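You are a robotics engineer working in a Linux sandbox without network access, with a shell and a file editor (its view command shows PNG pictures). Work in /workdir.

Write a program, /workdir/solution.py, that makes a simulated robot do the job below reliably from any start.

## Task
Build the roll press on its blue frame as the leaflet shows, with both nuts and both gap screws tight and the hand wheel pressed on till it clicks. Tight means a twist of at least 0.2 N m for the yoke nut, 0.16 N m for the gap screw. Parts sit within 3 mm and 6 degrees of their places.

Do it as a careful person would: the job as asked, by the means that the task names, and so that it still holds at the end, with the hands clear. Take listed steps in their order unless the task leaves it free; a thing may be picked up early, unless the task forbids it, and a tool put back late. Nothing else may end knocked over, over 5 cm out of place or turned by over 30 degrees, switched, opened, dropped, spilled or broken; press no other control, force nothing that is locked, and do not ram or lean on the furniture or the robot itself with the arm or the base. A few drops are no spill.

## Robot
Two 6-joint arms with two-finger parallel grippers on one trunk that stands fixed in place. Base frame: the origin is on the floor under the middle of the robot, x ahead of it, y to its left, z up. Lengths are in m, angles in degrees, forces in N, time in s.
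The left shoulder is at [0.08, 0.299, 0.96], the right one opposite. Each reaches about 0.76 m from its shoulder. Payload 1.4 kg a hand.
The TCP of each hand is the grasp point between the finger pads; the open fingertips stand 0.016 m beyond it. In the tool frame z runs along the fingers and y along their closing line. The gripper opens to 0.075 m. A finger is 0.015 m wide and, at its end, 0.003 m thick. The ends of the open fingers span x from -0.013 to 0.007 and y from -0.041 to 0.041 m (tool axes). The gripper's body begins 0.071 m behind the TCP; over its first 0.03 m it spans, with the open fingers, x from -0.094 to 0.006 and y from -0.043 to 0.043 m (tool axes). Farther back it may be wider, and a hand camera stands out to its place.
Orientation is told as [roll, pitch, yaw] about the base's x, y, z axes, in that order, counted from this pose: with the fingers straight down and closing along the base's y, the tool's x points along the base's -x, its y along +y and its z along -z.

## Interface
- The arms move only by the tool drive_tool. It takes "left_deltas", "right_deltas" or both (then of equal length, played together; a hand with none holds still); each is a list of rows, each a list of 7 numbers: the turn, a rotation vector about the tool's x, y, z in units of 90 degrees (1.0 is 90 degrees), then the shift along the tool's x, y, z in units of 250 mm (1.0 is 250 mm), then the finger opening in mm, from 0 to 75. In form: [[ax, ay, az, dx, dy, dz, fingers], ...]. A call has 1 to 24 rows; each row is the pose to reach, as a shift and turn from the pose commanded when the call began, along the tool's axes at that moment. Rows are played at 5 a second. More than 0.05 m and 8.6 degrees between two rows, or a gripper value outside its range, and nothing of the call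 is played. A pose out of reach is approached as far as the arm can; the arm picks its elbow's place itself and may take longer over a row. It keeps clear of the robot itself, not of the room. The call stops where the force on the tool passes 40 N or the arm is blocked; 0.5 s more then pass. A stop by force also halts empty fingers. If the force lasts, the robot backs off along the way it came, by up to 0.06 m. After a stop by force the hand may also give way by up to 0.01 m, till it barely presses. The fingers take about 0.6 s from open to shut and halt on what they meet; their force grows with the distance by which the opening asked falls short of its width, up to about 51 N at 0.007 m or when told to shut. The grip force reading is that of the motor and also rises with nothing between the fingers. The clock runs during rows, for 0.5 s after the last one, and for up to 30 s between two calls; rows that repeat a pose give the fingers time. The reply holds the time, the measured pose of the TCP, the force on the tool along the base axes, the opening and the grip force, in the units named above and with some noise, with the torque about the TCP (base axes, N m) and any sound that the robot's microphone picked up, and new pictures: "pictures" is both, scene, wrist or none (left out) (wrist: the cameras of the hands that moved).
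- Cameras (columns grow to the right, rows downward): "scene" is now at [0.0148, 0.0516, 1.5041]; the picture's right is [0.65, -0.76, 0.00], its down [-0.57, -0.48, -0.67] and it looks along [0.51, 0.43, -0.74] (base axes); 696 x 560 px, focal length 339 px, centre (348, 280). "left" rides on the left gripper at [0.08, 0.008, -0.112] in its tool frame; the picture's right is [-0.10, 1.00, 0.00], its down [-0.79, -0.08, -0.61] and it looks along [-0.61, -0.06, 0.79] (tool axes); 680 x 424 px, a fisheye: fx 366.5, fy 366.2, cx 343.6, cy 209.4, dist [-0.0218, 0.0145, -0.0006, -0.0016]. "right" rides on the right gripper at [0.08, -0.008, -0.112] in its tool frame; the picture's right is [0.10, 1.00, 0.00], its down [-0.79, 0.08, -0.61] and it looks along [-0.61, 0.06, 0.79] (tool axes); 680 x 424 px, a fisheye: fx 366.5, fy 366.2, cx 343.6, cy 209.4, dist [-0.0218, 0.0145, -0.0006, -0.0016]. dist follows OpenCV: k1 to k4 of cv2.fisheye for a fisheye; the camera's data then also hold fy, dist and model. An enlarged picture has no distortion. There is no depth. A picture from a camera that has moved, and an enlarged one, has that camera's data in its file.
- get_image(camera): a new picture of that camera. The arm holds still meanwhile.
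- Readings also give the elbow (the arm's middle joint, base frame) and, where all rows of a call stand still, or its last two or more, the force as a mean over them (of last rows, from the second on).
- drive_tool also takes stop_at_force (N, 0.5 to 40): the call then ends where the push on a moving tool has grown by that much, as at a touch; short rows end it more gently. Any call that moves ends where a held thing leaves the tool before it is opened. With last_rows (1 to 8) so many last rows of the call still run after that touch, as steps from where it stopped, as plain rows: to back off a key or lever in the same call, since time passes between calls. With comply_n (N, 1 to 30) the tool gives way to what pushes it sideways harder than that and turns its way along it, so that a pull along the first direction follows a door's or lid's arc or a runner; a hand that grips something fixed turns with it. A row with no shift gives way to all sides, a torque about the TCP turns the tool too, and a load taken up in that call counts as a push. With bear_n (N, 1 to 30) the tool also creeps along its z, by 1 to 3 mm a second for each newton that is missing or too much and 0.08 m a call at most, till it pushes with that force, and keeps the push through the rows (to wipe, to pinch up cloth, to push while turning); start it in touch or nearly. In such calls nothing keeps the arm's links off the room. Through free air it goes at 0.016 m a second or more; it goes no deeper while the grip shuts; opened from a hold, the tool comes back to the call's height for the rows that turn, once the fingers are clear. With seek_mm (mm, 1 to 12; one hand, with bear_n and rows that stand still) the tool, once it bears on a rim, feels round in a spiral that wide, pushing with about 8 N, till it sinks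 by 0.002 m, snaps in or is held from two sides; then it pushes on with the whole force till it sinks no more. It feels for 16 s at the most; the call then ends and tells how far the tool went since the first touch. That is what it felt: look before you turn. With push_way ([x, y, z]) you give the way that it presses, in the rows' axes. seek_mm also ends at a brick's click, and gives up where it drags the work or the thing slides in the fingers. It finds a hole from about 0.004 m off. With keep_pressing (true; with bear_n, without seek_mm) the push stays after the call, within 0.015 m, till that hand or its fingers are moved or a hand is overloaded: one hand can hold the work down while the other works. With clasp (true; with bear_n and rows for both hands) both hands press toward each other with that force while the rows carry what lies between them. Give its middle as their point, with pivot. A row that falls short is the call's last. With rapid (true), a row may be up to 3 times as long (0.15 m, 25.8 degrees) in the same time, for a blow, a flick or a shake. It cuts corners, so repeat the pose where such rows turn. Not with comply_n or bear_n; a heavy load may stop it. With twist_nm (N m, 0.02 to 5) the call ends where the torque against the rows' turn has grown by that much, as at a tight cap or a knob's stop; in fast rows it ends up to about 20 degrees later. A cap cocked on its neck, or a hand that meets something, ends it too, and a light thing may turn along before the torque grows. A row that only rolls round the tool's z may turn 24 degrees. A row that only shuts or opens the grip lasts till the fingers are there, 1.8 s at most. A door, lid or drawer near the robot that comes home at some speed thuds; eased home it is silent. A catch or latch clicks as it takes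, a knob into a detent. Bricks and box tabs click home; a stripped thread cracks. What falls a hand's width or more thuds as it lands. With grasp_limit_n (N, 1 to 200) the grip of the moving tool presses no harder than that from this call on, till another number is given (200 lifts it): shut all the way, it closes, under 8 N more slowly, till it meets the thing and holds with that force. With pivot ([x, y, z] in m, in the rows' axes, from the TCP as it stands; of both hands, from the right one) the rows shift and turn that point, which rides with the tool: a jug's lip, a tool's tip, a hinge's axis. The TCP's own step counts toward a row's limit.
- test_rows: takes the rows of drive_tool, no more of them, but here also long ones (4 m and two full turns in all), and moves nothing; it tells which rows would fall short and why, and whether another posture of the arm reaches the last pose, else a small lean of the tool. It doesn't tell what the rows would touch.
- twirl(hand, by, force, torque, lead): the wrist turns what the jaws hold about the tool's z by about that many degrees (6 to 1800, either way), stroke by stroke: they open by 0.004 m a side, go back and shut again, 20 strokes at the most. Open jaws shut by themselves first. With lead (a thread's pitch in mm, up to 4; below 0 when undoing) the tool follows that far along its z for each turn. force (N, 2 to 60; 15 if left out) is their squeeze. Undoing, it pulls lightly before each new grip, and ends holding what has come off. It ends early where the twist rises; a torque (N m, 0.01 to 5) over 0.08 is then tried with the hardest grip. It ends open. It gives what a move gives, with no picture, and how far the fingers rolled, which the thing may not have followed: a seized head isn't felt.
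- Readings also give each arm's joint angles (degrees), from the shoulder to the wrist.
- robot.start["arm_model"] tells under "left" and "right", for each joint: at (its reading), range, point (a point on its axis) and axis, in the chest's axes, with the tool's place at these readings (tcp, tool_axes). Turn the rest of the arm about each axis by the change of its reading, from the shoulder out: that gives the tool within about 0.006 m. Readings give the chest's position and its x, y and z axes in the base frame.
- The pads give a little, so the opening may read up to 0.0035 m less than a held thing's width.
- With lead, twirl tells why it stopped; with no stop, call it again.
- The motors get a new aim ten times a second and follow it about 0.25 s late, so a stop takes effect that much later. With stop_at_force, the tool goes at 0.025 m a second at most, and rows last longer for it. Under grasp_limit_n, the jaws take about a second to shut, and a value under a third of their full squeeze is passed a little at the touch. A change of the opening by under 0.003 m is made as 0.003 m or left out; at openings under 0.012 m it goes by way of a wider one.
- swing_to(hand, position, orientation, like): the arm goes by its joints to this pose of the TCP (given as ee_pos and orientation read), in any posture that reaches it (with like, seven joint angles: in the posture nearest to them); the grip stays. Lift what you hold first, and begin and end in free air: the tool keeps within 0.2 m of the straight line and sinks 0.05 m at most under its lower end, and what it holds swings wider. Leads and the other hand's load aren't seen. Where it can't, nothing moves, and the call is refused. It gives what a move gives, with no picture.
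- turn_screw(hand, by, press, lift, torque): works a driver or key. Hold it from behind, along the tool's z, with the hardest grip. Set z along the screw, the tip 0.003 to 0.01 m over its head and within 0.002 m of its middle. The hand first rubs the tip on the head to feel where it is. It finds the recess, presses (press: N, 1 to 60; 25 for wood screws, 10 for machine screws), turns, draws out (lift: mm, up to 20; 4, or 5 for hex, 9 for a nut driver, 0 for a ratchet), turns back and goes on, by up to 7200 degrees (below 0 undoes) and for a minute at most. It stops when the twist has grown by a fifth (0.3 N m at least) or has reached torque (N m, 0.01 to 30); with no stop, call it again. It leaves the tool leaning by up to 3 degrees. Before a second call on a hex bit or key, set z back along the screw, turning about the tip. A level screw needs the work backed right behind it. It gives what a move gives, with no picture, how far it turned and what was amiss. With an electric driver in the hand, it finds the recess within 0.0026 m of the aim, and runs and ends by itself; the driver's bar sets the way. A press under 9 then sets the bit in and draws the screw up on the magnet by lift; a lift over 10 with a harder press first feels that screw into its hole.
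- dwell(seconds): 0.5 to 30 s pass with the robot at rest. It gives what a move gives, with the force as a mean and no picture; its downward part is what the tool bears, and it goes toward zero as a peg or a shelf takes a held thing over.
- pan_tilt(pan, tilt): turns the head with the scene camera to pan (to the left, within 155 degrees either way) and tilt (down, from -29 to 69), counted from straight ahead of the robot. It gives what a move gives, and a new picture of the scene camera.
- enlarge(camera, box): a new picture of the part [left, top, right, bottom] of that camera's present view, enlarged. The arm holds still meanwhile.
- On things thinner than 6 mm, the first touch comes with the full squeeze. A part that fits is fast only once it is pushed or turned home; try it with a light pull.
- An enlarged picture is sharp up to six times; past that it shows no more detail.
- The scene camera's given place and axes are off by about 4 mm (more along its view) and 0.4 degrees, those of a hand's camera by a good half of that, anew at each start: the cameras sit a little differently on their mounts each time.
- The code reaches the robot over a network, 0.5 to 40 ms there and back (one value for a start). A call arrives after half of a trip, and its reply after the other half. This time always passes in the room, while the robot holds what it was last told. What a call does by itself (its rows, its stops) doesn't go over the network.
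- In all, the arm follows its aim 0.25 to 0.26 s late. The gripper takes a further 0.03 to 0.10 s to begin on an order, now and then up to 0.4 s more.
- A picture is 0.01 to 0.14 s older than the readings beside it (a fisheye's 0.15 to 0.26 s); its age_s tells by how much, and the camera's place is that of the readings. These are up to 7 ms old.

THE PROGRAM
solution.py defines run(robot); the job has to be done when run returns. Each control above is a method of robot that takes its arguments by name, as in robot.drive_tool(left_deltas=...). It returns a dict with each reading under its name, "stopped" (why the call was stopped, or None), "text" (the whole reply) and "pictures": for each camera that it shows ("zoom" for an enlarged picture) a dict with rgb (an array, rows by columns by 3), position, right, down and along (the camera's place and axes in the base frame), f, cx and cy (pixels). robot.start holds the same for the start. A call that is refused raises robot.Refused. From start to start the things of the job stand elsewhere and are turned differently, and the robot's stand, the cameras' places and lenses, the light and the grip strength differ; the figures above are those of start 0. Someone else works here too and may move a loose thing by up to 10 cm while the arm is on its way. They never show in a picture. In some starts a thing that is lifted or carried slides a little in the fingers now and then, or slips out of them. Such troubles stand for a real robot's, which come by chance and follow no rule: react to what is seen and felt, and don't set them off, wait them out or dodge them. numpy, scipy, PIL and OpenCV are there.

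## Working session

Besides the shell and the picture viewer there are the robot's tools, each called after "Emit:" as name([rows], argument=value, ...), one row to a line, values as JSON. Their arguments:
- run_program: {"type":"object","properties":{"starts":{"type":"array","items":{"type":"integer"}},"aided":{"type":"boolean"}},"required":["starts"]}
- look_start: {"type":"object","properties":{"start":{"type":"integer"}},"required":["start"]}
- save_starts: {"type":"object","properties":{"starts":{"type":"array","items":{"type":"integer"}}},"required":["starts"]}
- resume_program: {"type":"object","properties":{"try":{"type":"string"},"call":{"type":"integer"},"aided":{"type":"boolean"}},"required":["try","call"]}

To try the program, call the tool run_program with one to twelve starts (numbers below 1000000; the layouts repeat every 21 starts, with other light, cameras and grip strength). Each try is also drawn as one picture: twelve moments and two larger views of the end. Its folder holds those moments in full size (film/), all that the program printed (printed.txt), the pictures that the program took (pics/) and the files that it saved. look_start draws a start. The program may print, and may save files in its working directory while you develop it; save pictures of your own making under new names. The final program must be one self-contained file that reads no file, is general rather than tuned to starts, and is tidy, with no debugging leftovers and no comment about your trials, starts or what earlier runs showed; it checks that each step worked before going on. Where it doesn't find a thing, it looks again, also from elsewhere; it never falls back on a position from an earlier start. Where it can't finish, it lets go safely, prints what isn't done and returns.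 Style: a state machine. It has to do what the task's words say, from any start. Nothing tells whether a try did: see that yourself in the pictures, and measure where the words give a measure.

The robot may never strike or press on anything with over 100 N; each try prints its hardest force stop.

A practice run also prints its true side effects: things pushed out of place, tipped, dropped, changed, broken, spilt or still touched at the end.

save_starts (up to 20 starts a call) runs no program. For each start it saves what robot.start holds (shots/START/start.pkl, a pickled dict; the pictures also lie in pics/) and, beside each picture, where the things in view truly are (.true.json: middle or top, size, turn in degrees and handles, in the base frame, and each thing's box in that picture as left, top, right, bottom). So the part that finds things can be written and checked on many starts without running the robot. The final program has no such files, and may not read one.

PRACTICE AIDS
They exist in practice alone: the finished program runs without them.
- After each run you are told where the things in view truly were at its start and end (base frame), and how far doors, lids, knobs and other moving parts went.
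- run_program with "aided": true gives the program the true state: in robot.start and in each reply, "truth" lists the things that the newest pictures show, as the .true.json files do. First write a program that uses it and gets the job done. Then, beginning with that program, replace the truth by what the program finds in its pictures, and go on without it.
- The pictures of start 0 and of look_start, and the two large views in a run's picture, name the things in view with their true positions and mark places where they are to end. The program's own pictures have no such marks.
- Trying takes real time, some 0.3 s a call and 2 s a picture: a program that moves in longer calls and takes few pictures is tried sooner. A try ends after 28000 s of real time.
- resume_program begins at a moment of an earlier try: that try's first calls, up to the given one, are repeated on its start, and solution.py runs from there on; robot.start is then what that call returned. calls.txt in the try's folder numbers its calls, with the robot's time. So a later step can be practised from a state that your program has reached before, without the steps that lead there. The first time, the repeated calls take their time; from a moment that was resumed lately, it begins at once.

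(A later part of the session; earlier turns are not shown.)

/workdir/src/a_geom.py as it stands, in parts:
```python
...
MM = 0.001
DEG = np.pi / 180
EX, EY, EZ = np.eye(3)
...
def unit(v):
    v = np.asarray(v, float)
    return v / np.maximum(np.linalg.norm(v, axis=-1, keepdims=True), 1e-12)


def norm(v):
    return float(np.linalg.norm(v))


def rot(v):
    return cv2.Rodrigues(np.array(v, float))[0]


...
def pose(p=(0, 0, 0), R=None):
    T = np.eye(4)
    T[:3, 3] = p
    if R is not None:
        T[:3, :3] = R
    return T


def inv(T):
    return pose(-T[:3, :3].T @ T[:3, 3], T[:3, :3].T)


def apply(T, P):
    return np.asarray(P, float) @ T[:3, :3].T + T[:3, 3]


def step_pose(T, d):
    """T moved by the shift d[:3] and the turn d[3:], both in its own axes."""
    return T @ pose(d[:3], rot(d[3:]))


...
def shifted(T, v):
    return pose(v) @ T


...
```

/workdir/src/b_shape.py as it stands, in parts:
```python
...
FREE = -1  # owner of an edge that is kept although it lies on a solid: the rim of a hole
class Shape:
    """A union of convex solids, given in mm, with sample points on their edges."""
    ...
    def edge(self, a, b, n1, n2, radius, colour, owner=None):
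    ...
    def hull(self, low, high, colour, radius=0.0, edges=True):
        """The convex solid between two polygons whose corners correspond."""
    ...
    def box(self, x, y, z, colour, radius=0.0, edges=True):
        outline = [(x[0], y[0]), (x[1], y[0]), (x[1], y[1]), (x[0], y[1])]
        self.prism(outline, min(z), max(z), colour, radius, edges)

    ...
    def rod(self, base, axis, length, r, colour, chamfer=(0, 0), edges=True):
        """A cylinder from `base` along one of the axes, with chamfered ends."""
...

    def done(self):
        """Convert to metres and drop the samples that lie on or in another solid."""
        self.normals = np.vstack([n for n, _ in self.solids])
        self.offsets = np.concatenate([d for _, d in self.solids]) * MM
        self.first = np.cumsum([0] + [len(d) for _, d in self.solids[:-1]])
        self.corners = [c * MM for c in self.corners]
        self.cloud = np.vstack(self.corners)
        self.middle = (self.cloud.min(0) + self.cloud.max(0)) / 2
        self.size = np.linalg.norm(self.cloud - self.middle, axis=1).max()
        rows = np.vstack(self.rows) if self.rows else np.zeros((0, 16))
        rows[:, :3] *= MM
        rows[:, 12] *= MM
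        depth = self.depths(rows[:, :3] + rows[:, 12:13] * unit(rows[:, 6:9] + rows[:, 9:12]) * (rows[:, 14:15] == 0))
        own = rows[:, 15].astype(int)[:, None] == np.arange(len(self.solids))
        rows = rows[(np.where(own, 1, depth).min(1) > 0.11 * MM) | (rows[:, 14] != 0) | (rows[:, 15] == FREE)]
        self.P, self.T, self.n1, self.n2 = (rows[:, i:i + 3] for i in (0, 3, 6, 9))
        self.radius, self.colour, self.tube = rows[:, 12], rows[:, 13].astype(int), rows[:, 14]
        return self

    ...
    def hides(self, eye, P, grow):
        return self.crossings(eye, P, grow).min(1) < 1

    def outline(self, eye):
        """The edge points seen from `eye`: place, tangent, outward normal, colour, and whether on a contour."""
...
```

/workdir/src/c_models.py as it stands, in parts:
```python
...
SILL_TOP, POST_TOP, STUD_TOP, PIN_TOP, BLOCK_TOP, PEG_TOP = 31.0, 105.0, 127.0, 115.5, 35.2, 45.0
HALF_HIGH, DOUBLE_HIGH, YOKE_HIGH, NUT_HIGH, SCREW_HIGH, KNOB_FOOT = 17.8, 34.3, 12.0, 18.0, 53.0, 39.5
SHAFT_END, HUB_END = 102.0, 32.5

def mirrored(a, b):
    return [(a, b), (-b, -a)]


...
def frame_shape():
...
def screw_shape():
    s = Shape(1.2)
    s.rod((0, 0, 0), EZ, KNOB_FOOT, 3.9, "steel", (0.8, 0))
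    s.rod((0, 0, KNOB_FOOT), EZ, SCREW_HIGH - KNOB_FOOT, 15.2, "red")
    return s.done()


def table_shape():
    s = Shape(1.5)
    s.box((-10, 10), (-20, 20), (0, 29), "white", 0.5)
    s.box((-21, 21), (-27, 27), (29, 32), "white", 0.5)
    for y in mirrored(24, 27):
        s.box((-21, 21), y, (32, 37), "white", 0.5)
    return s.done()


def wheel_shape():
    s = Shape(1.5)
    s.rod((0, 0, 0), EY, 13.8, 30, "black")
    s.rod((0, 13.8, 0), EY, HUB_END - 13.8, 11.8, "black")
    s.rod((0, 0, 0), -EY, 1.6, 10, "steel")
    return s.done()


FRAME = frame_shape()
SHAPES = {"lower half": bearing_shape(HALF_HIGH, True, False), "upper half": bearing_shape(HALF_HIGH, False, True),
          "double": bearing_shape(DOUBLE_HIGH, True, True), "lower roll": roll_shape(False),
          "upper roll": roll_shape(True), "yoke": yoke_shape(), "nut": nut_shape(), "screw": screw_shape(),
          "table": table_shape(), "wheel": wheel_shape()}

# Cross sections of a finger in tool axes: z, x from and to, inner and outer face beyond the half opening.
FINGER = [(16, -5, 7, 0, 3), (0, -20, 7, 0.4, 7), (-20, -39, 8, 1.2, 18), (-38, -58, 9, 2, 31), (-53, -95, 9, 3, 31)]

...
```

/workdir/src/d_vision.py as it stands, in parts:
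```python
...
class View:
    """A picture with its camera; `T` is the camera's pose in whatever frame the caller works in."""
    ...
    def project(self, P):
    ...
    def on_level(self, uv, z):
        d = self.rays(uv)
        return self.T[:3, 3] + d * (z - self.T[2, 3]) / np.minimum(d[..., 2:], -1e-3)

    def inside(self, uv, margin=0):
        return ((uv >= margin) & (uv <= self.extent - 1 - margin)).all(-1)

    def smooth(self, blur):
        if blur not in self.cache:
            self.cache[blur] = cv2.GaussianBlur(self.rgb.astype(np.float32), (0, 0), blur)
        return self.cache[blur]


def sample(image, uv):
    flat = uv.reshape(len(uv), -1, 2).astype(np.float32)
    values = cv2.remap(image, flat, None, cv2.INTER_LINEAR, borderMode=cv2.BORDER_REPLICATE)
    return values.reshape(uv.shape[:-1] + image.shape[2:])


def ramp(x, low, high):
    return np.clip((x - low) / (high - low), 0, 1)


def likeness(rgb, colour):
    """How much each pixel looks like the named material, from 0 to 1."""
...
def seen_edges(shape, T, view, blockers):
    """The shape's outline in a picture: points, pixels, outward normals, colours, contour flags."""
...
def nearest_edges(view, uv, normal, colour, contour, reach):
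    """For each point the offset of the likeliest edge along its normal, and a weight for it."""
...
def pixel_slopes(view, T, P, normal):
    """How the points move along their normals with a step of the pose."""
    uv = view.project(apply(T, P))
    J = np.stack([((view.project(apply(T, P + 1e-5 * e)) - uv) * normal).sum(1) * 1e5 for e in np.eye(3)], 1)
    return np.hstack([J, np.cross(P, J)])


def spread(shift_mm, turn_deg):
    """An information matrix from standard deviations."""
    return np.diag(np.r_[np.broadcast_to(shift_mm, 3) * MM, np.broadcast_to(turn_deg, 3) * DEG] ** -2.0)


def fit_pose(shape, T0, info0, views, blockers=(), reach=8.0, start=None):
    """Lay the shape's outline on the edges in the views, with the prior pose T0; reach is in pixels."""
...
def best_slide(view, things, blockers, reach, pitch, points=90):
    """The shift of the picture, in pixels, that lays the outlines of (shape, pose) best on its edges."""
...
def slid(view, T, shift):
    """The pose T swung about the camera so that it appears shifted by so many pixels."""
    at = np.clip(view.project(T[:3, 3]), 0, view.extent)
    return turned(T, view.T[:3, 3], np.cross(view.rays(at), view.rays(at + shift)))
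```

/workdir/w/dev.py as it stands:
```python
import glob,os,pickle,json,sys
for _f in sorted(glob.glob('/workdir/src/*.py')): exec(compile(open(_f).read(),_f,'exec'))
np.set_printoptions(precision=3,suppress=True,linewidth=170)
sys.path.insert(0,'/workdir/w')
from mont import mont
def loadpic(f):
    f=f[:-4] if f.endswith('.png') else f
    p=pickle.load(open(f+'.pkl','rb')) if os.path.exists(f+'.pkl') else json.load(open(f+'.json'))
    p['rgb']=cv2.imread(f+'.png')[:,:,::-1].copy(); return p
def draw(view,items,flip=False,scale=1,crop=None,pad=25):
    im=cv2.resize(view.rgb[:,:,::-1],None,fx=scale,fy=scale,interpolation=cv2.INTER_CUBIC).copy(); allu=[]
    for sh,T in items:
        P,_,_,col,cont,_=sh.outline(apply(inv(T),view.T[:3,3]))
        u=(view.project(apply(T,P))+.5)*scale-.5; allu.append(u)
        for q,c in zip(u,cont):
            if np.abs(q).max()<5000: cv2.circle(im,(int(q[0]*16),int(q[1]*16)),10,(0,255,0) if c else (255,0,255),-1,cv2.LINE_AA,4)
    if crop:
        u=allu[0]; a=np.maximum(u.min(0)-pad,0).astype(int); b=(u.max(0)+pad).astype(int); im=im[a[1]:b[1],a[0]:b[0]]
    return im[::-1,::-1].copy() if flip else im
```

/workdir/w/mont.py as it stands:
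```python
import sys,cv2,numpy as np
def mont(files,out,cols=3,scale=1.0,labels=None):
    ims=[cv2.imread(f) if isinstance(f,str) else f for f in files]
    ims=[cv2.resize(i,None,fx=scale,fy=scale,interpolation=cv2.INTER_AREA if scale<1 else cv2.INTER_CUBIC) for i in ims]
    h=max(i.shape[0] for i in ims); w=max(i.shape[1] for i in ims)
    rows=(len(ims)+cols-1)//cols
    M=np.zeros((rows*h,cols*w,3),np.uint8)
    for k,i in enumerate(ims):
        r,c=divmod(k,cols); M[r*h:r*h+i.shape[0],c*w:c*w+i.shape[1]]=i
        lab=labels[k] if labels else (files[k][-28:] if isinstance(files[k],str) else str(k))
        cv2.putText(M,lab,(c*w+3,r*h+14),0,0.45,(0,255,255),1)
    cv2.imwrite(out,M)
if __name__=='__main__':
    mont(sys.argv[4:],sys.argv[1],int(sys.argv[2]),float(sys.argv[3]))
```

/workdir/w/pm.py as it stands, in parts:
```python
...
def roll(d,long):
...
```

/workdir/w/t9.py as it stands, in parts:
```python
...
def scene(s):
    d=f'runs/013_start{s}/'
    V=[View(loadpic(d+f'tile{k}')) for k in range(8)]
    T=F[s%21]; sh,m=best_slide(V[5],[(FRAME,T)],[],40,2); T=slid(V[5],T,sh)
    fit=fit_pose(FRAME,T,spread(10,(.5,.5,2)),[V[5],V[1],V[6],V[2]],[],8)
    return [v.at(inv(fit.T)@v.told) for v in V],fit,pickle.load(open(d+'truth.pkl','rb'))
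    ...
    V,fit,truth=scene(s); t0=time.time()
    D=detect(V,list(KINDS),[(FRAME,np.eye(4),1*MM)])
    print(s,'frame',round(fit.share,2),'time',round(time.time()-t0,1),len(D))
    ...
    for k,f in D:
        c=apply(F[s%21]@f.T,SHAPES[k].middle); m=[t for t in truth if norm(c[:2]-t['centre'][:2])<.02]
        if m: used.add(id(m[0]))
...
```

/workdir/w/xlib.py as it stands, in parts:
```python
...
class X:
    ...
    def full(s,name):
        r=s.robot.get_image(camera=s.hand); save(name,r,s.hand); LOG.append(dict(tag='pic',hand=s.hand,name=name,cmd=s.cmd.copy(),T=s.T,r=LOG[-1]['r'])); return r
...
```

View /workdir/w/m1.png

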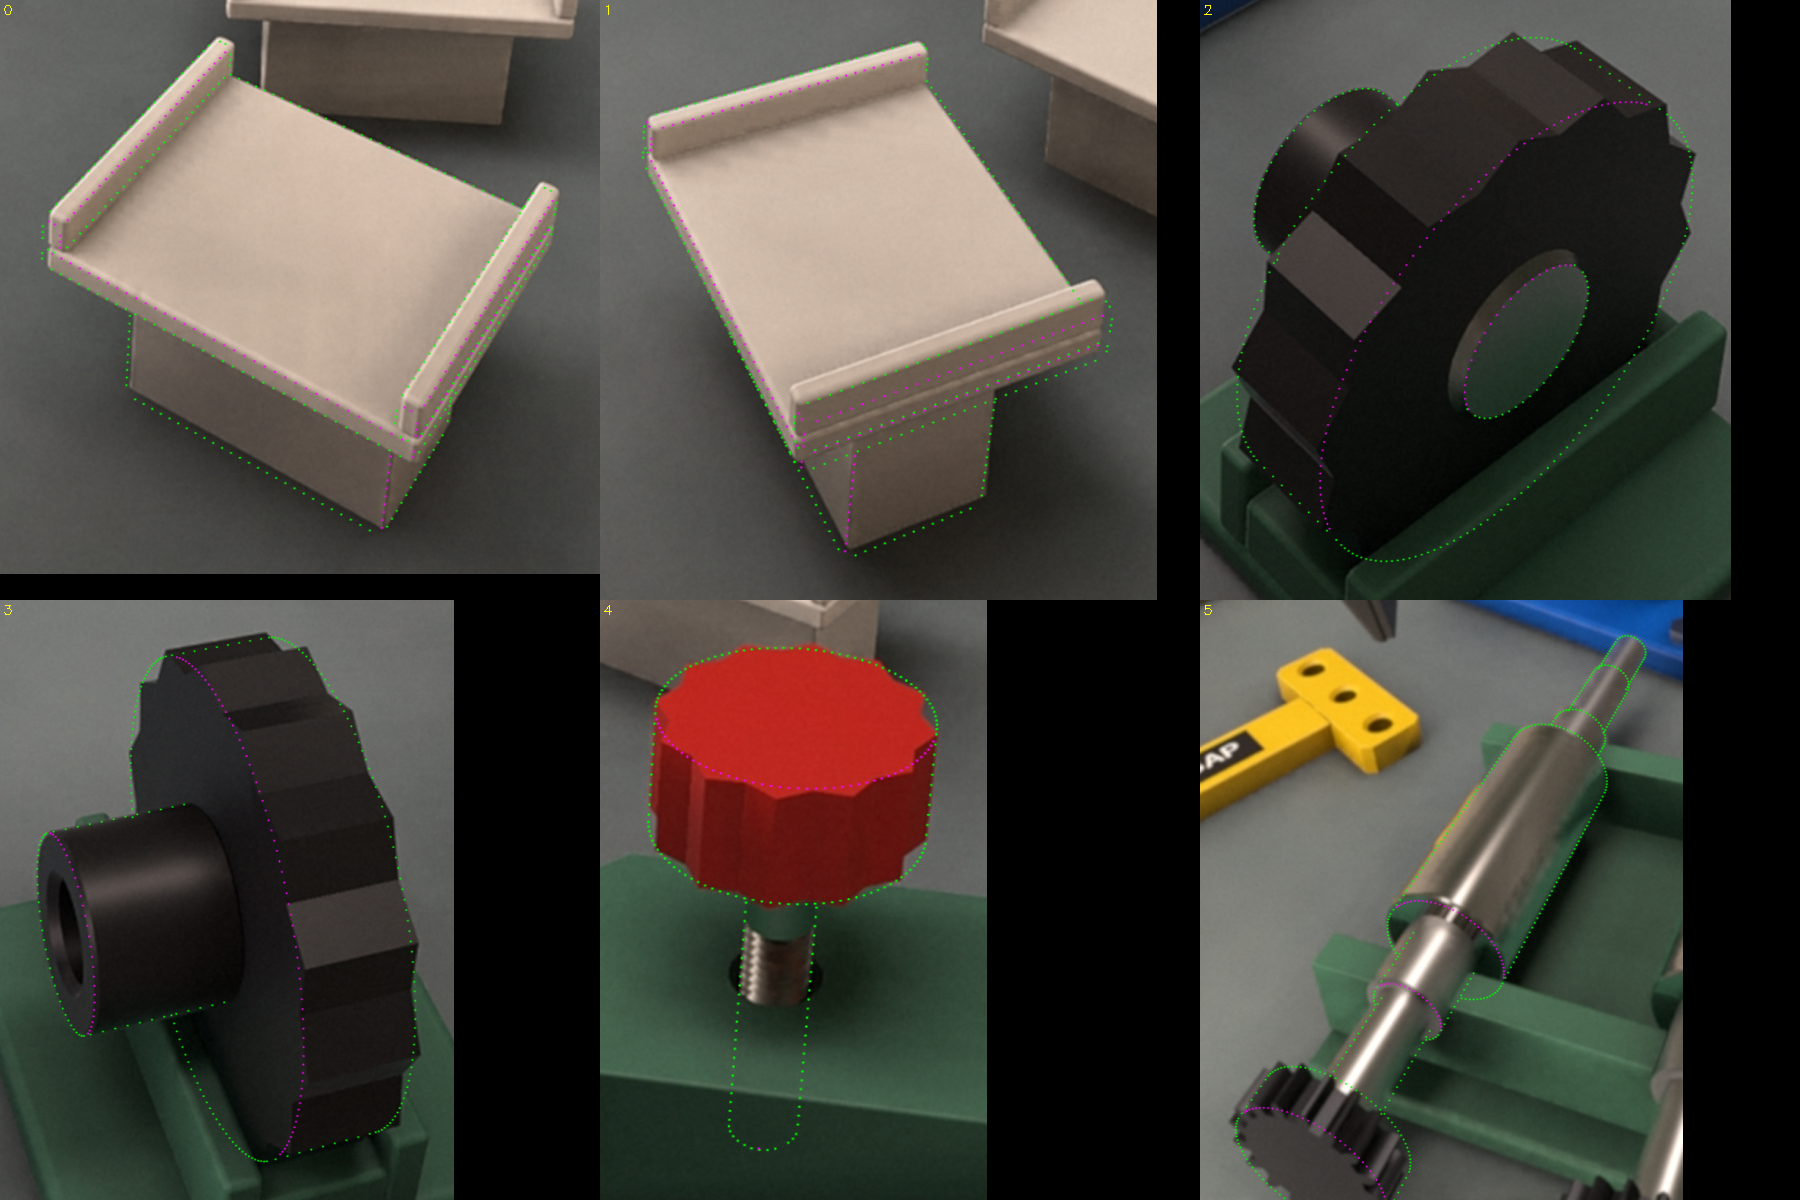

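```bash
cd /workdir && cat > w/ba.py <<'E'
exec(open('/workdir/w/dev.py').read())
def bundle(build,d,obs,sig=1.5,fix={},reaches=(10,7,5,4,3,3),crease=.5):
    """obs: lists [view,T,blockers,tag]; free pose per observation; build(d,tag)->Shape"""
    d0=dict(d); d=dict(d); keys=list(d); n=len(keys)
    for r in reaches:
        tags={o[3] for o in obs}; S={t:build(d,t) for t in tags}; Sp={t:[build({**d,k:d[k]+1e-3},t) for k in keys] for t in tags}
        H=np.diag([fix.get(k,sig)**-2. for k in keys]); g=H@np.array([d0[k]-d[k] for k in keys]); res=[]; back=[]
        for o in obs:
            v,T,bl,t=o[:4]; P,uv,nr,col,con,idx=seen_edges(S[t],T,v,bl); off,w=nearest_edges(v,uv,nr,col,con,r); w=np.where(con,w,w*4*crease)
            Jp=pixel_slopes(v,T,P,nr); Jd=np.zeros((len(P),n)); eye=apply(inv(T),v.T[:3,3])
            for i,s2 in enumerate(Sp[t]):
                if len(s2.P)!=len(S[t].P): continue
                P2,_,_,_,_,i2=s2.outline(eye); M=np.full((len(s2.P),3),np.nan); M[i2]=P2
                Jd[:,i]=np.nan_to_num(((v.project(apply(T,M[idx]))-uv)*nr).sum(1)*1e3)
            Jd[np.abs(Jd)>60]=0
            w=w/(1+(off/max(1,r/3))**2)**2/4; A=Jp.T@(Jp*w[:,None])+spread(10,3); B=Jp.T@(Jd*w[:,None]); Ai=np.linalg.inv(A); b=Jp.T@(w*off)
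            H+=Jd.T@(Jd*w[:,None])-B.T@Ai@B; g+=Jd.T@(w*off)-B.T@Ai@b; back.append((Ai,B,b)); res.append(np.median(np.abs(off[w>.02])) if (w>.02).any() else 9)
        x=np.linalg.solve(H,g)
        for k,dx in zip(keys,x): d[k]+=dx
        for o,(Ai,B,b) in zip(obs,back): o[1]=step_pose(o[1],Ai@(b-B@x))
    sd=np.sqrt(np.diag(np.linalg.inv(H))); print(' '.join(f'{k}={d[k]:.2f}({s:.2f})' for k,s in zip(keys,sd)),'res',np.round(res,2))
    return d
def thumb(v,S,T,flip=True,size=560):
    im=draw(v,[(S,T)],flip,2,1,40); return cv2.resize(im,None,fx=size/max(im.shape),fy=size/max(im.shape),interpolation=cv2.INTER_AREA)
E
python3 - <<'E'
s=open('/workdir/src/b_shape.py').read()
new='''    def star(self, base, axis, length, r, notch, lobes, colour):
        """A disc with a zigzag rim."""
        base, axis = np.asarray(base, float), np.asarray(axis, float)
        u = np.roll(np.abs(axis), 1)
        k = np.arange(2 * lobes)[:, None]
        rim = (r - notch * (k % 2)) * (np.cos(k * np.pi / lobes) * u + np.sin(k * np.pi / lobes) * np.cross(axis, u))
        sides = unit(np.cross(np.roll(rim, -1, 0) - rim, axis))
        for i, (a, b) in enumerate(zip(base + rim, base + np.roll(rim, -1, 0))):
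            self.edge(a, b, -axis, sides[i], 0, colour, FREE)
            self.edge(a + length * axis, b + length * axis, axis, sides[i], 0, colour, FREE)
            if i % 2 == 0:
                self.edge(a, a + length * axis, sides[i - 1], sides[i], 0, colour, FREE)
        core = rim[::2] * (1 - 0.8 * notch / r)
        self.hull(base + core, base + length * axis + core, colour, edges=False)

    def done(self):'''
s=s.replace('    def done(self):',new)
open('/workdir/src/b_shape.py','w').write(s)
E
cat > w/t11.py <<'E'
from ba import *
D='runs/008_start1/'
def P(x,y,z,yaw): return pose([x,y,z],rot(yaw*DEG*EZ))
def table(d,t):
    s = Shape(1.5)
    s.box((-d['fx'], d['fx']), (-d['fy'], d['fy']), (0, d['z1']), "white", 0.1)
    s.box((-d['x'], d['x']), (-27, 27), (d['z1'], d['z2']), "white", d['r'])
    for y in mirrored(d['yi'], 27): s.box((-d['x'], d['x']), y, (d['z2'], d['z3']), "white", d['r'])
    return s.done()
def screw(d,t):
    s = Shape(1.2); s.rod((0, 0, 26), EZ, d['k']-26, d['r'], "steel"); s.star((0,0,d['k']),EZ,53-d['k'],d['R'],d['n'],t,'red'); return s.done()
def wheel(d,t):
    s = Shape(1.5); s.star((0,0,0),EY,d['t'],d['R'],d['n'],t,'black'); s.rod((0,d['t'],0),EY,d['e']-d['t'],d['h'],'black'); s.rod((0,0,0),-EY,d['c'],d['cr'],'steel'); return s.done()
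def get(S,T,n,tag=None,spin=None,reach=120):
    v=View(loadpic(D+n)); s,m=best_slide(v,[(S,T)],[],reach,3); T=slid(v,T,s)
    fs=[fit_pose(S,T,spread(15,4),[v],reach=8,start=fit_pose(S,T,spread(15,4),[v],reach=20).T) for T in ([T] if spin is None else [T@pose(R=rot(spin*a*DEG)) for a in range(0,30,5)])]
    f=max(fs,key=lambda f:f.merit); print(n,tag,round(f.merit,2),end='; '); return [v,f.T,[],tag]
ims=[]
d=dict(fx=10,fy=20,z1=28,z2=31,z3=37,x=21,yi=24,r=.7); S=table(d,0)
obs=[get(S,T,n) for T in (P(.732,-.252,.74,9),P(.663,-.248,.74,-21)) for n in ('ft_0','ft2_0')]
d=bundle(table,d,obs); ims+=[thumb(o[0],table(d,0),o[1]) for o in obs[2:]]
for N in (12,14):
    d=dict(k=39.5,r=4,R=15.6,n=1.2); obs=[get(screw(d,N),P(.565,y,.744,0),'gs_0',N,EZ) for y in (-.272,-.332)]; d=bundle(screw,d,obs,fix={'R':.1}); ims+=[thumb(obs[0][0],screw(d,N),obs[0][1])]
    d=dict(t=14,R=31,n=2.4,e=32.5,h=12,c=1.6,cr=10); obs=[get(wheel(d,N),P(.54,-.188,.776,-1),n,N,EY) for n in ('hw_0','hw2_0')]; d=bundle(wheel,d,obs,fix={'h':.1}); ims+=[thumb(obs[0][0],wheel(d,N),obs[0][1])]
mont(ims,'w/m1.png',3)
E
python3 w/t11.py
```

```text
ft_0 None 0.7; ft2_0 None 0.5; ft_0 None 0.68; ft2_0 None 0.62; fx=9.96(0.18) fy=20.04(0.11) z1=27.78(0.34) z2=30.81(0.32) z3=36.72(0.33) x=20.85(0.13) yi=23.99(0.13) r=0.11(0.31) res [0.19 0.18 0.2  0.25]
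gs_0 12 0.73; gs_0 12 0.75; k=39.31(0.13) r=3.52(0.21) R=15.63(0.09) n=1.65(0.13) res [0.14 0.13]
hw_0 12 0.37; hw2_0 12 0.35; t=13.97(0.21) R=31.33(0.30) n=2.14(0.26) e=32.90(0.34) h=11.99(0.09) c=1.64(0.15) cr=10.11(0.14) res [0.17 0.3 ]
gs_0 14 0.37; gs_0 14 0.47; k=39.62(0.21) r=3.51(0.23) R=15.62(0.09) n=0.97(0.22) res [0.32 0.32]
hw_0 14 0.6; hw2_0 14 0.59; t=14.09(0.15) R=31.26(0.29) n=3.03(0.13) e=32.92(0.34) h=11.99(0.09) c=1.60(0.11) cr=10.12(0.13) res [0.16 0.2 ]
```

View /workdir/w/m1.png

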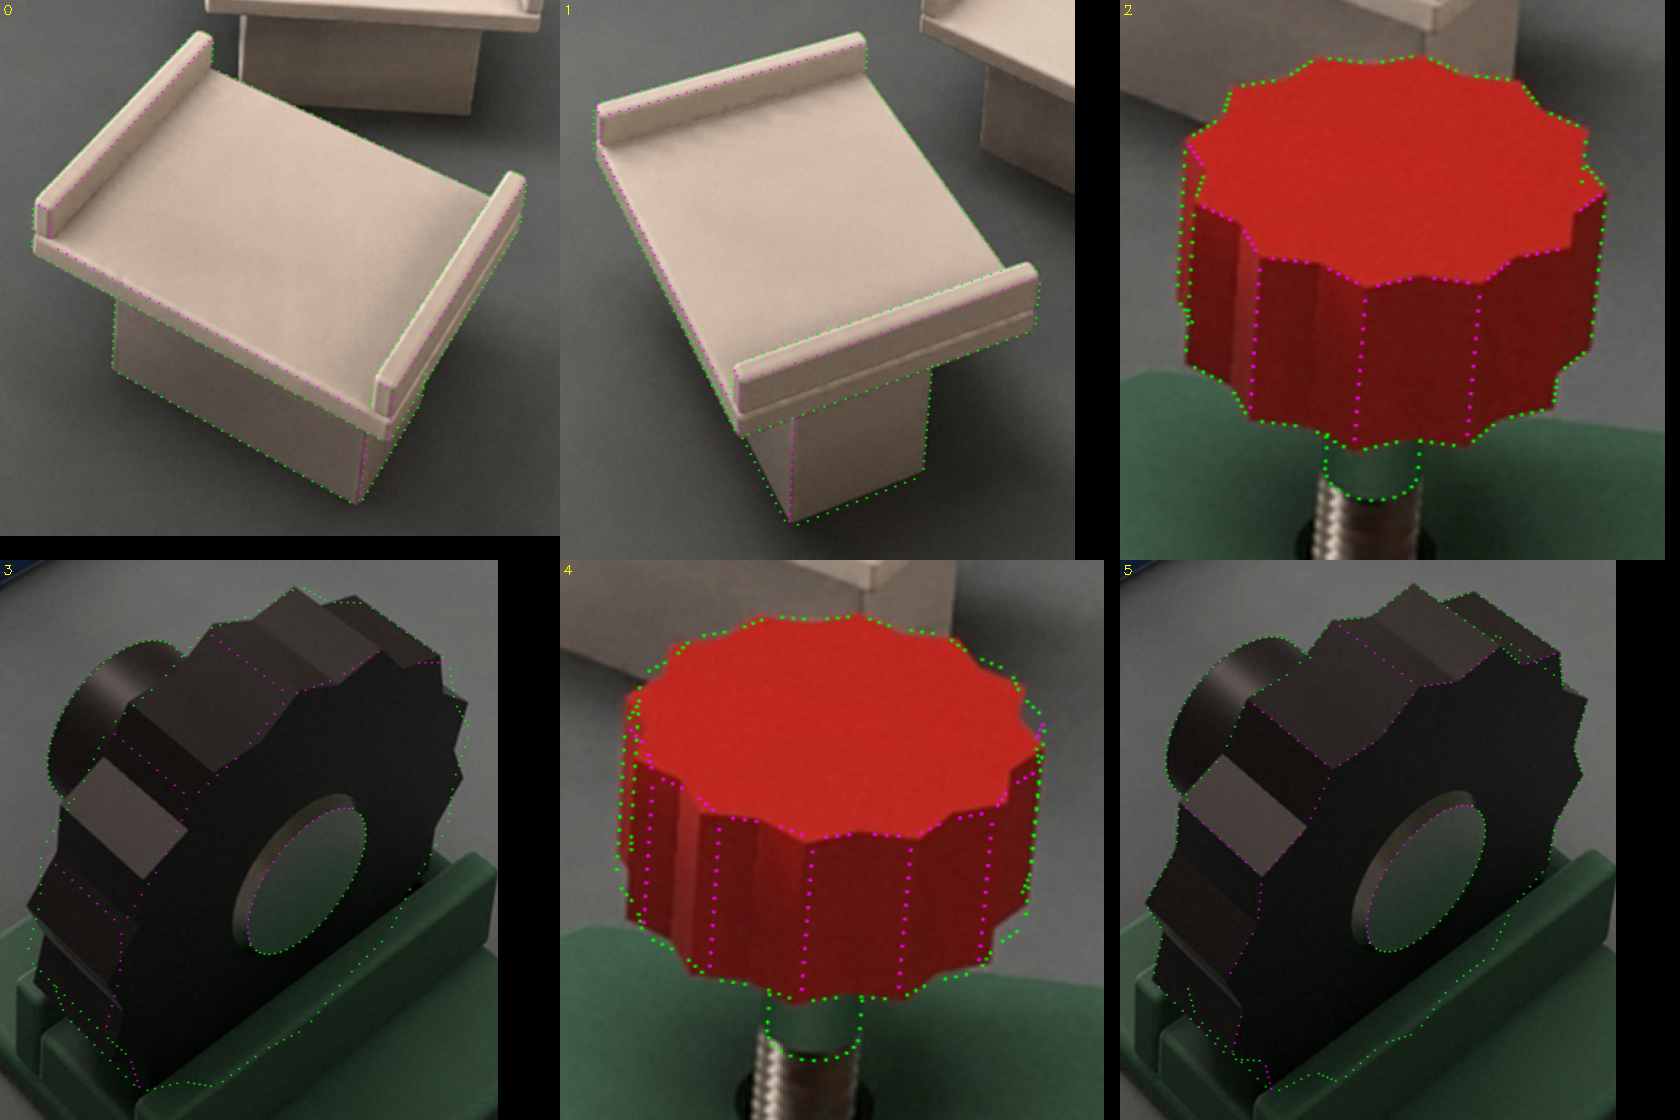

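```bash
cd /workdir && python3 - <<'E'
s=open('/workdir/src/c_models.py').read()
s=s.replace("17.8, 34.3, 12.0, 18.0, 53.0, 39.5","17.8, 34.3, 12.0, 18.0, 53.0, 39.3").replace("102.0, 32.5","102.0, 32.8")
s=s.replace('''s.rod((0, 0, KNOB_FOOT), EZ, SCREW_HIGH - KNOB_FOOT, 15.2, "red")''','''s.star((0, 0, KNOB_FOOT), EZ, SCREW_HIGH - KNOB_FOOT, 15.6, 1.65, 12, "red")''')
s=s.replace('''    s.box((-10, 10), (-20, 20), (0, 29), "white", 0.5)
    s.box((-21, 21), (-27, 27), (29, 32), "white", 0.5)
    for y in mirrored(24, 27):
        s.box((-21, 21), y, (32, 37), "white", 0.5)''','''    s.box((-10, 10), (-20, 20), (0, 27.8), "white", 0.1)
    s.box((-20.9, 20.9), (-27, 27), (27.8, 30.8), "white", 0.2)
    for y in mirrored(24, 27):
        s.box((-20.9, 20.9), y, (30.8, 36.8), "white", 0.2)''')
s=s.replace('''    s.rod((0, 0, 0), EY, 13.8, 30, "black")
    s.rod((0, 13.8, 0), EY, HUB_END - 13.8, 11.8, "black")''','''    s.star((0, 0, 0), EY, 14, 31.2, 3, 14, "black")
    s.rod((0, 14, 0), EY, HUB_END - 14, 12, "black")''')
s=s.replace('''FRAME = frame_shape()''','''def block_shape(*boxes):
    s = Shape(3.0)
    for box in boxes:
        s.box(*box, "green", edges=False)
    return s.done()


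FRAME = frame_shape()''')
s=s.replace('''
# Cross sections''','''# The green stands, about the spot on the bench under the part that they hold.
RACK = block_shape(((-36, 36), (-55, 55), (0, 5)), *[((-36, 36), y, (5, 23)) for y in mirrored(38, 50)],
                   *[(x, y, (23, 35)) for x in mirrored(10, 36) for y in mirrored(38, 50)])
STANDS = {"lower roll": RACK, "upper roll": RACK, "screw": block_shape(((-19, 19), (-19, 19), (0, 26))),
          "wheel": block_shape(((-28, 28), (-20, 34), (0, 4)), ((-27, 27), (-7, 21), (4, 18)))}

# Cross sections''')
open('/workdir/src/c_models.py','w').write(s)
E
cat > src/g_find.py <<'E'
# ---------------------------------------------------------------- finding things on the bench

class Look:
    """How a part is recognised: the colour, place and size of its most striking patch, and how it lies."""

    def __init__(self, colour, patch, size, height, yaws, spins=(0,), sure=0.5):
        self.colour, self.patch, self.size, self.height = colour, np.array(patch) * MM, size * MM, height * MM
        self.yaws, self.spins, self.sure = np.array(yaws) * DEG, np.array(spins) * DEG, sure


HALF_TURN = range(-90, 90, 15)
LOOKS = {"lower half": Look("bronze", (0, 0, 9), 30, 0, HALF_TURN),
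         "upper half": Look("bronze", (0, 0, 9), 30, 0, HALF_TURN),
         "double": Look("bronze", (0, 0, 17), 30, 0, HALF_TURN),
         "nut": Look("bronze", (0, 0, 11), 30, 0, [0]),
         "yoke": Look("yellow", (0, 62, 6), 44, 0, range(0, 360, 5)),
         "screw": Look("red", (0, 0, 46), 28, 4, range(0, 30, 6)),
         "table": Look("white", (0, 0, 30), 44, 0, range(-90, 90, 10)),
         "wheel": Look("black", (0, 10, 0), 40, 36, range(0, 360, 10), (0, 6.4, 12.9, 19.3), 0.45),
         "lower roll": Look("black", (0, 85, 0), 22, 31, range(0, 360, 3), sure=0.35),
         "upper roll": Look("black", (0, 85, 0), 22, 31, range(0, 360, 3), sure=0.35)}
BENCH_AREA = np.array([[-0.27, -0.55], [0.28, 0.48]])


def scale_at(view, point):
    """Pixels per metre at a point."""
    return view.f[0] / norm(point - view.T[:3, 3])


def hidden(view, point, blockers):
    return any(shape.hides(apply(inv(T), view.T[:3, 3]), apply(inv(T), [point]), grow)[0] for shape, T, grow in blockers)


def footing(T):
    """The level pose on the bench under T, turned as its y axis is."""
    return pose((T[0, 3], T[1, 3], 0), rot(np.arctan2(-T[0, 1], T[1, 1]) * EZ))


def wide_areas(mask, gap, width):
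    """The areas of a mask that are wider than a part, once the gaps in them are closed."""
    mask = cv2.morphologyEx(mask.astype(np.uint8), cv2.MORPH_CLOSE, np.ones((gap, gap)))
    return cv2.morphologyEx(mask, cv2.MORPH_OPEN, np.ones((width, width))) > 0


def patches(view, colour, size, height):
    """The places on the bench where a patch of this colour and size stands out in the picture."""
    cell = 2 * MM
    axes = [np.arange(BENCH_AREA[0, i], BENCH_AREA[1, i], cell) for i in range(2)]
    ground = np.stack(np.broadcast_arrays(axes[0][:, None], axes[1], height), -1)
    uv = view.project(ground)
    seen = view.inside(uv, 5)
    image = sample(view.smooth(1.5), uv)
    plain = seen & (np.ptp(image, axis=-1) < 0.3 * image.max(-1))
    if plain.sum() < 200:
        return []
    light = np.log(image.mean(-1) + 15)
    light -= np.median(light[plain])
    mask = likeness(image, colour)
    if colour == "white":
        mask *= ramp(light, 0.12, 0.3)
    if colour == "black":
        mask = ramp(light, -0.35, -0.7) * (1 - likeness(image, "green")) * (1 - likeness(image, "blue"))
    inner, outer = (cv2.GaussianBlur(mask.astype(np.float32), (0, 0), k * size / cell) for k in (0.3, 0.75))
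    merit = inner - outer
    elsewhere = wide_areas(light > 0.3, 9, 41) | wide_areas(light < -0.5, 1, 41)
    return ground[(merit == cv2.dilate(merit, np.ones((9, 9)))) & (merit > 0.14) & seen & ~elsewhere]


def spill(view, shape, T, colour):
    """How much of the shape's colour lies right beside its silhouette."""
    outlines = [cv2.convexHull(view.project(apply(T, c)).astype(np.float32))[:, 0] for c in shape.corners]
    width = max(2, int(1.5 * MM * scale_at(view, T[:3, 3])))
    low = np.clip(np.vstack(outlines).min(0).astype(int) - 4 * width, 0, view.extent - 2)
    high = np.clip(np.vstack(outlines).max(0).astype(int) + 4 * width, low + 1, view.extent)
    mask = np.zeros((high - low)[::-1], np.uint8)
    for outline in outlines:
        cv2.fillConvexPoly(mask, np.rint(outline - low).astype(np.int32), 1)
    away = cv2.distanceTransform(1 - mask, cv2.DIST_L2, 3)
    beside = view.smooth(0.7)[low[1]:high[1], low[0]:high[0]][(away > width) & (away <= 3 * width)]
    return float(likeness(beside, colour).mean()) if len(beside) else 0.0


def match(view, kind, patch, blockers):
    """The best fit of one kind of part at a patch, or None."""
    shape, look = SHAPES[kind], LOOKS[kind]
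    scale = scale_at(view, patch)
    centre = view.on_level(view.project(patch), look.height + look.patch[2])
    blockers = [b for b in blockers if norm((b[1][:3, 3] - centre)[:2]) < b[0].size + shape.size + 0.1]
    tries = []
    for yaw in look.yaws:
        T = pose(centre, rot(yaw * EZ)) @ pose(-look.patch)
        shift, merit = best_slide(view, [(shape, T)], blockers, 0.4 * look.size * scale, 1.3 * MM * scale)
        tries.append((merit, shifted(T, view.on_level(view.project(centre) + shift, centre[2]) - centre)))
    tries.sort(key=lambda t: -t[0])
    fits = []
    for merit, T in tries[:2]:
        stand = [(STANDS[kind], footing(T), 0)] if kind in STANDS else []
        for spin in look.spins if merit > 0.25 else []:
            prior = spread((5, 5, 1), (0.5, 10 if len(look.spins) > 1 else 0.5, 10))
            fit = fit_pose(shape, T @ pose(R=rot(spin * EY)), prior, [view], blockers + stand, max(5, 3 * MM * scale))
            if look.colour == "bronze":
                fit.merit -= 1.5 * spill(view, shape, fit.T, look.colour)
            fits.append(fit)
    return max(fits, key=lambda fit: fit.merit, default=None)


def detect(views, kinds, blockers, near=None):
    """The parts of these kinds that the pictures show on the bench, as (kind, fit), the surest first."""
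    found = []
    for colour, size in sorted({(LOOKS[k].colour, LOOKS[k].size) for k in kinds}, key=lambda g: -g[1]):
        rivals = [k for k in LOOKS if (LOOKS[k].colour, LOOKS[k].size) == (colour, size)]
        height = LOOKS[rivals[0]].height + LOOKS[rivals[0]].patch[2]
        seeds = [(view, p) for view in views for p in patches(view, colour, size, height)]
        seeds.sort(key=lambda s: np.abs(s[0].project(s[1]) / s[0].extent - 0.5).max())
        tried = []
        for view, patch in seeds:
            known = blockers + [(SHAPES[k], fit.T, 2 * MM) for k, fit in found]
            if sum(norm(patch - p) < 0.3 * size for p in tried) > 1 or hidden(view, patch, known):
                continue
            if near is not None and norm((patch - near[0])[:2]) > near[1]:
                continue
            tried.append(patch)
            fits = [(k, match(view, k, patch, blockers)) for k in rivals]
            kind, fit = max(fits, key=lambda f: f[1].merit if f[1] else 0)
            if fit and fit.merit > LOOKS[kind].sure:
                found.append((kind, fit))
    return sorted([f for f in found if f[0] in kinds], key=lambda f: -f[1].merit)
E
sed -i 's/list(KINDS)/list(LOOKS)/' w/t9.py; sed -i 's/c=apply(F\[s%21\]@f.T,SHAPES\[k\].middle)/c=apply(F[s%21]@f.T,SHAPES[k].middle); FT=F[s%21]/' w/t9.py
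export OMP_NUM_THREADS=1 OPENBLAS_NUM_THREADS=1; (python3 -m cProfile -o w/prof w/t9.py 1 8 47 9 70 > w/o1.txt 2>&1 & python3 w/t9.py 21 2 25 32 55 > w/o2.txt 2>&1; wait); cat w/o1.txt w/o2.txt; python3 -c "
import pstats; pstats.Stats('w/prof').sort_stats('tottime').print_stats(6)" | tail -9 | cut -c1-130
```

```text
1 frame 0.76 time 114.9 16
   table:0.92(10), nut:0.91(10), nut:0.84(9), lower half:0.83(11), table:0.81(10), lower half:0.81(11), yoke:0.80(12), double:0.79(10), double:0.79(10), screw:0.75(9), screw:0.75(9), wheel:0.75(10), upper half:0.72(10), upper half:0.71(11), lower roll:0.58(10), upper roll:0.46(9) | missing []
8 frame 0.8 time 88.9 16
   nut:0.91(7), yoke:0.90(8), nut:0.87(6), lower half:0.87(7), lower half:0.82(8), table:0.81(7), table:0.81(7), screw:0.80(7), upper half:0.79(8), double:0.78(8), double:0.77(8), upper half:0.76(7), screw:0.75(7), wheel:0.75(7), upper roll:0.55(7), lower roll:0.46 ?[0.244 0.188] | missing ['lower roll']
47 frame 0.81 time 69.6 19
   nut:0.93(6), nut:0.91(6), yoke:0.89(6), double:0.89(5), upper half:0.87!WRONG (5), lower half:0.86(5), upper half:0.83(5), upper half:0.81(5), double:0.80(5), table:0.80(6), screw:0.79(6), screw:0.78(6), wheel:0.76(5), table:0.74(5), lower roll:0.56!WRONG (14), lower roll:0.54(6), lower roll:0.41 ?[0.238 0.039], upper roll:0.37 ?[ 0.278 -0.057], lower roll:0.37 ?[ 0.246 -0.115] | missing []
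9 frame 0.82 time 92.0 17
   nut:0.88, nut:0.87, yoke:0.86, upper half:0.80, lower half:0.80, upper half:0.80, double:0.78, double:0.78, screw:0.72, lower half:0.71, table:0.69, table:0.68, wheel:0.60, screw:0.59, upper roll:0.54, lower roll:0.47, lower roll:0.41 | missing []
70 frame 0.81 time 90.1 18
   table:0.95(13), yoke:0.92(7), nut:0.91(12), double:0.91(10), nut:0.90(14), upper half:0.82(12), lower half:0.81(9), lower half:0.81(9), wheel:0.79(12), upper half:0.77(13), double:0.77(10), screw:0.74(13), table:0.74(12), screw:0.70(14), table:0.50 ?[ 0.213 -0.076], lower roll:0.48!WRONG (16), lower roll:0.47(8), lower roll:0.37 ?[0.272 0.146] | missing []
21 frame 0.78 time 86.8 16
   nut:0.89(2), nut:0.76(3), table:0.75(4), screw:0.75(4), table:0.74(5), yoke:0.73(6), screw:0.72(3), upper half:0.70(2), lower half:0.69(4), upper half:0.67(3), double:0.66(4), wheel:0.65(3), double:0.64(4), lower half:0.56(5), lower roll:0.55!WRONG (14), upper roll:0.35 ?[0.299 0.08 ] | missing ['lower roll']
2 frame 0.75 time 67.8 16
   table:0.92(3), nut:0.89(3), nut:0.88(3), yoke:0.79(2), screw:0.76(3), double:0.75(3), screw:0.74(3), lower half:0.73(2), table:0.73(2), wheel:0.71(3), upper half:0.71(3), lower half:0.70(3), double:0.69(3), upper half:0.64(3), lower roll:0.48(3), lower roll:0.40!WRONG (8) | missing []
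25 frame 0.79 time 80.5 18
   nut:0.90(3), nut:0.90(2), yoke:0.89(3), lower half:0.86(3), lower half:0.82(3), double:0.79(3), wheel:0.78(1), upper half:0.76(2), table:0.75(1), screw:0.75(3), upper half:0.74(2), table:0.71(1), double:0.71(2), screw:0.69(3), upper roll:0.56(4), lower roll:0.48(5), lower roll:0.42 ?[0.245 0.157], lower roll:0.36 ?[ 0.25  -0.095] | missing []
32 frame 0.81 time 87.8 18
   nut:0.92, table:0.89, nut:0.88, yoke:0.84, lower half:0.84, lower half:0.83, wheel:0.82, double:0.81, upper half:0.79, double:0.77, table:0.75, screw:0.74, screw:0.73, lower half:0.63, upper roll:0.61, lower roll:0.57, lower roll:0.39, lower roll:0.38 | missing []
55 frame 0.81 time 85.1 17
   table:0.95(7), nut:0.93(4), nut:0.91(2), yoke:0.91(10), double:0.88(4), upper half:0.86(3), lower half:0.84(6), double:0.82(4), table:0.82(5), lower half:0.81(5), wheel:0.81(3), screw:0.80(4), screw:0.76(4), upper half:0.72(3), upper roll:0.60(8), lower roll:0.58(9), lower roll:0.51 ?[0.317 0.205] | missing []
   ncalls  tottime  percall  cumtime  percall filename:lineno(function)
  2620923   72.907    0.000   72.907    0.000 {method 'reduce' of 'numpy.ufunc' objects}
   330156   72.749    0.000   92.480    0.000 /workdir/src/d_vision.py:209(cells)
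   110052   59.343    0.001  415.888    0.004 /workdir/src/d_vision.py:195(best_slide)
   416493   47.361    0.000   47.361    0.000 {method 'reduceat' of 'numpy.ufunc' objects}
   208241   43.725    0.000   91.201    0.000 /workdir/src/b_shape.py:138(crossings)
   330156   25.419    0.000   86.049    0.000 /workdir/src/d_vision.py:215(<genexpr>)
```

```bash
cd /workdir && cat > w/t12.py <<'E'
from t9 import *
ims=[]
V,fit,truth=scene(1)
for v in V:
    im=v.rgb[:,:,::-1].copy()
    for c,s,h,col in (('black',22*MM,.031,(0,0,255)),('bronze',.03,.009,(0,255,0)),('white',.044,.03,(255,0,0))):
        for p in patches(v,c,s,h): cv2.circle(im,tuple(int(x) for x in v.project(p)),6,col,2)
    ims.append(im)
mont(ims[4:]+ims[:4],'w/m1.png',4,.55)
E
python3 w/t12.py
```

```text
(no output)
```

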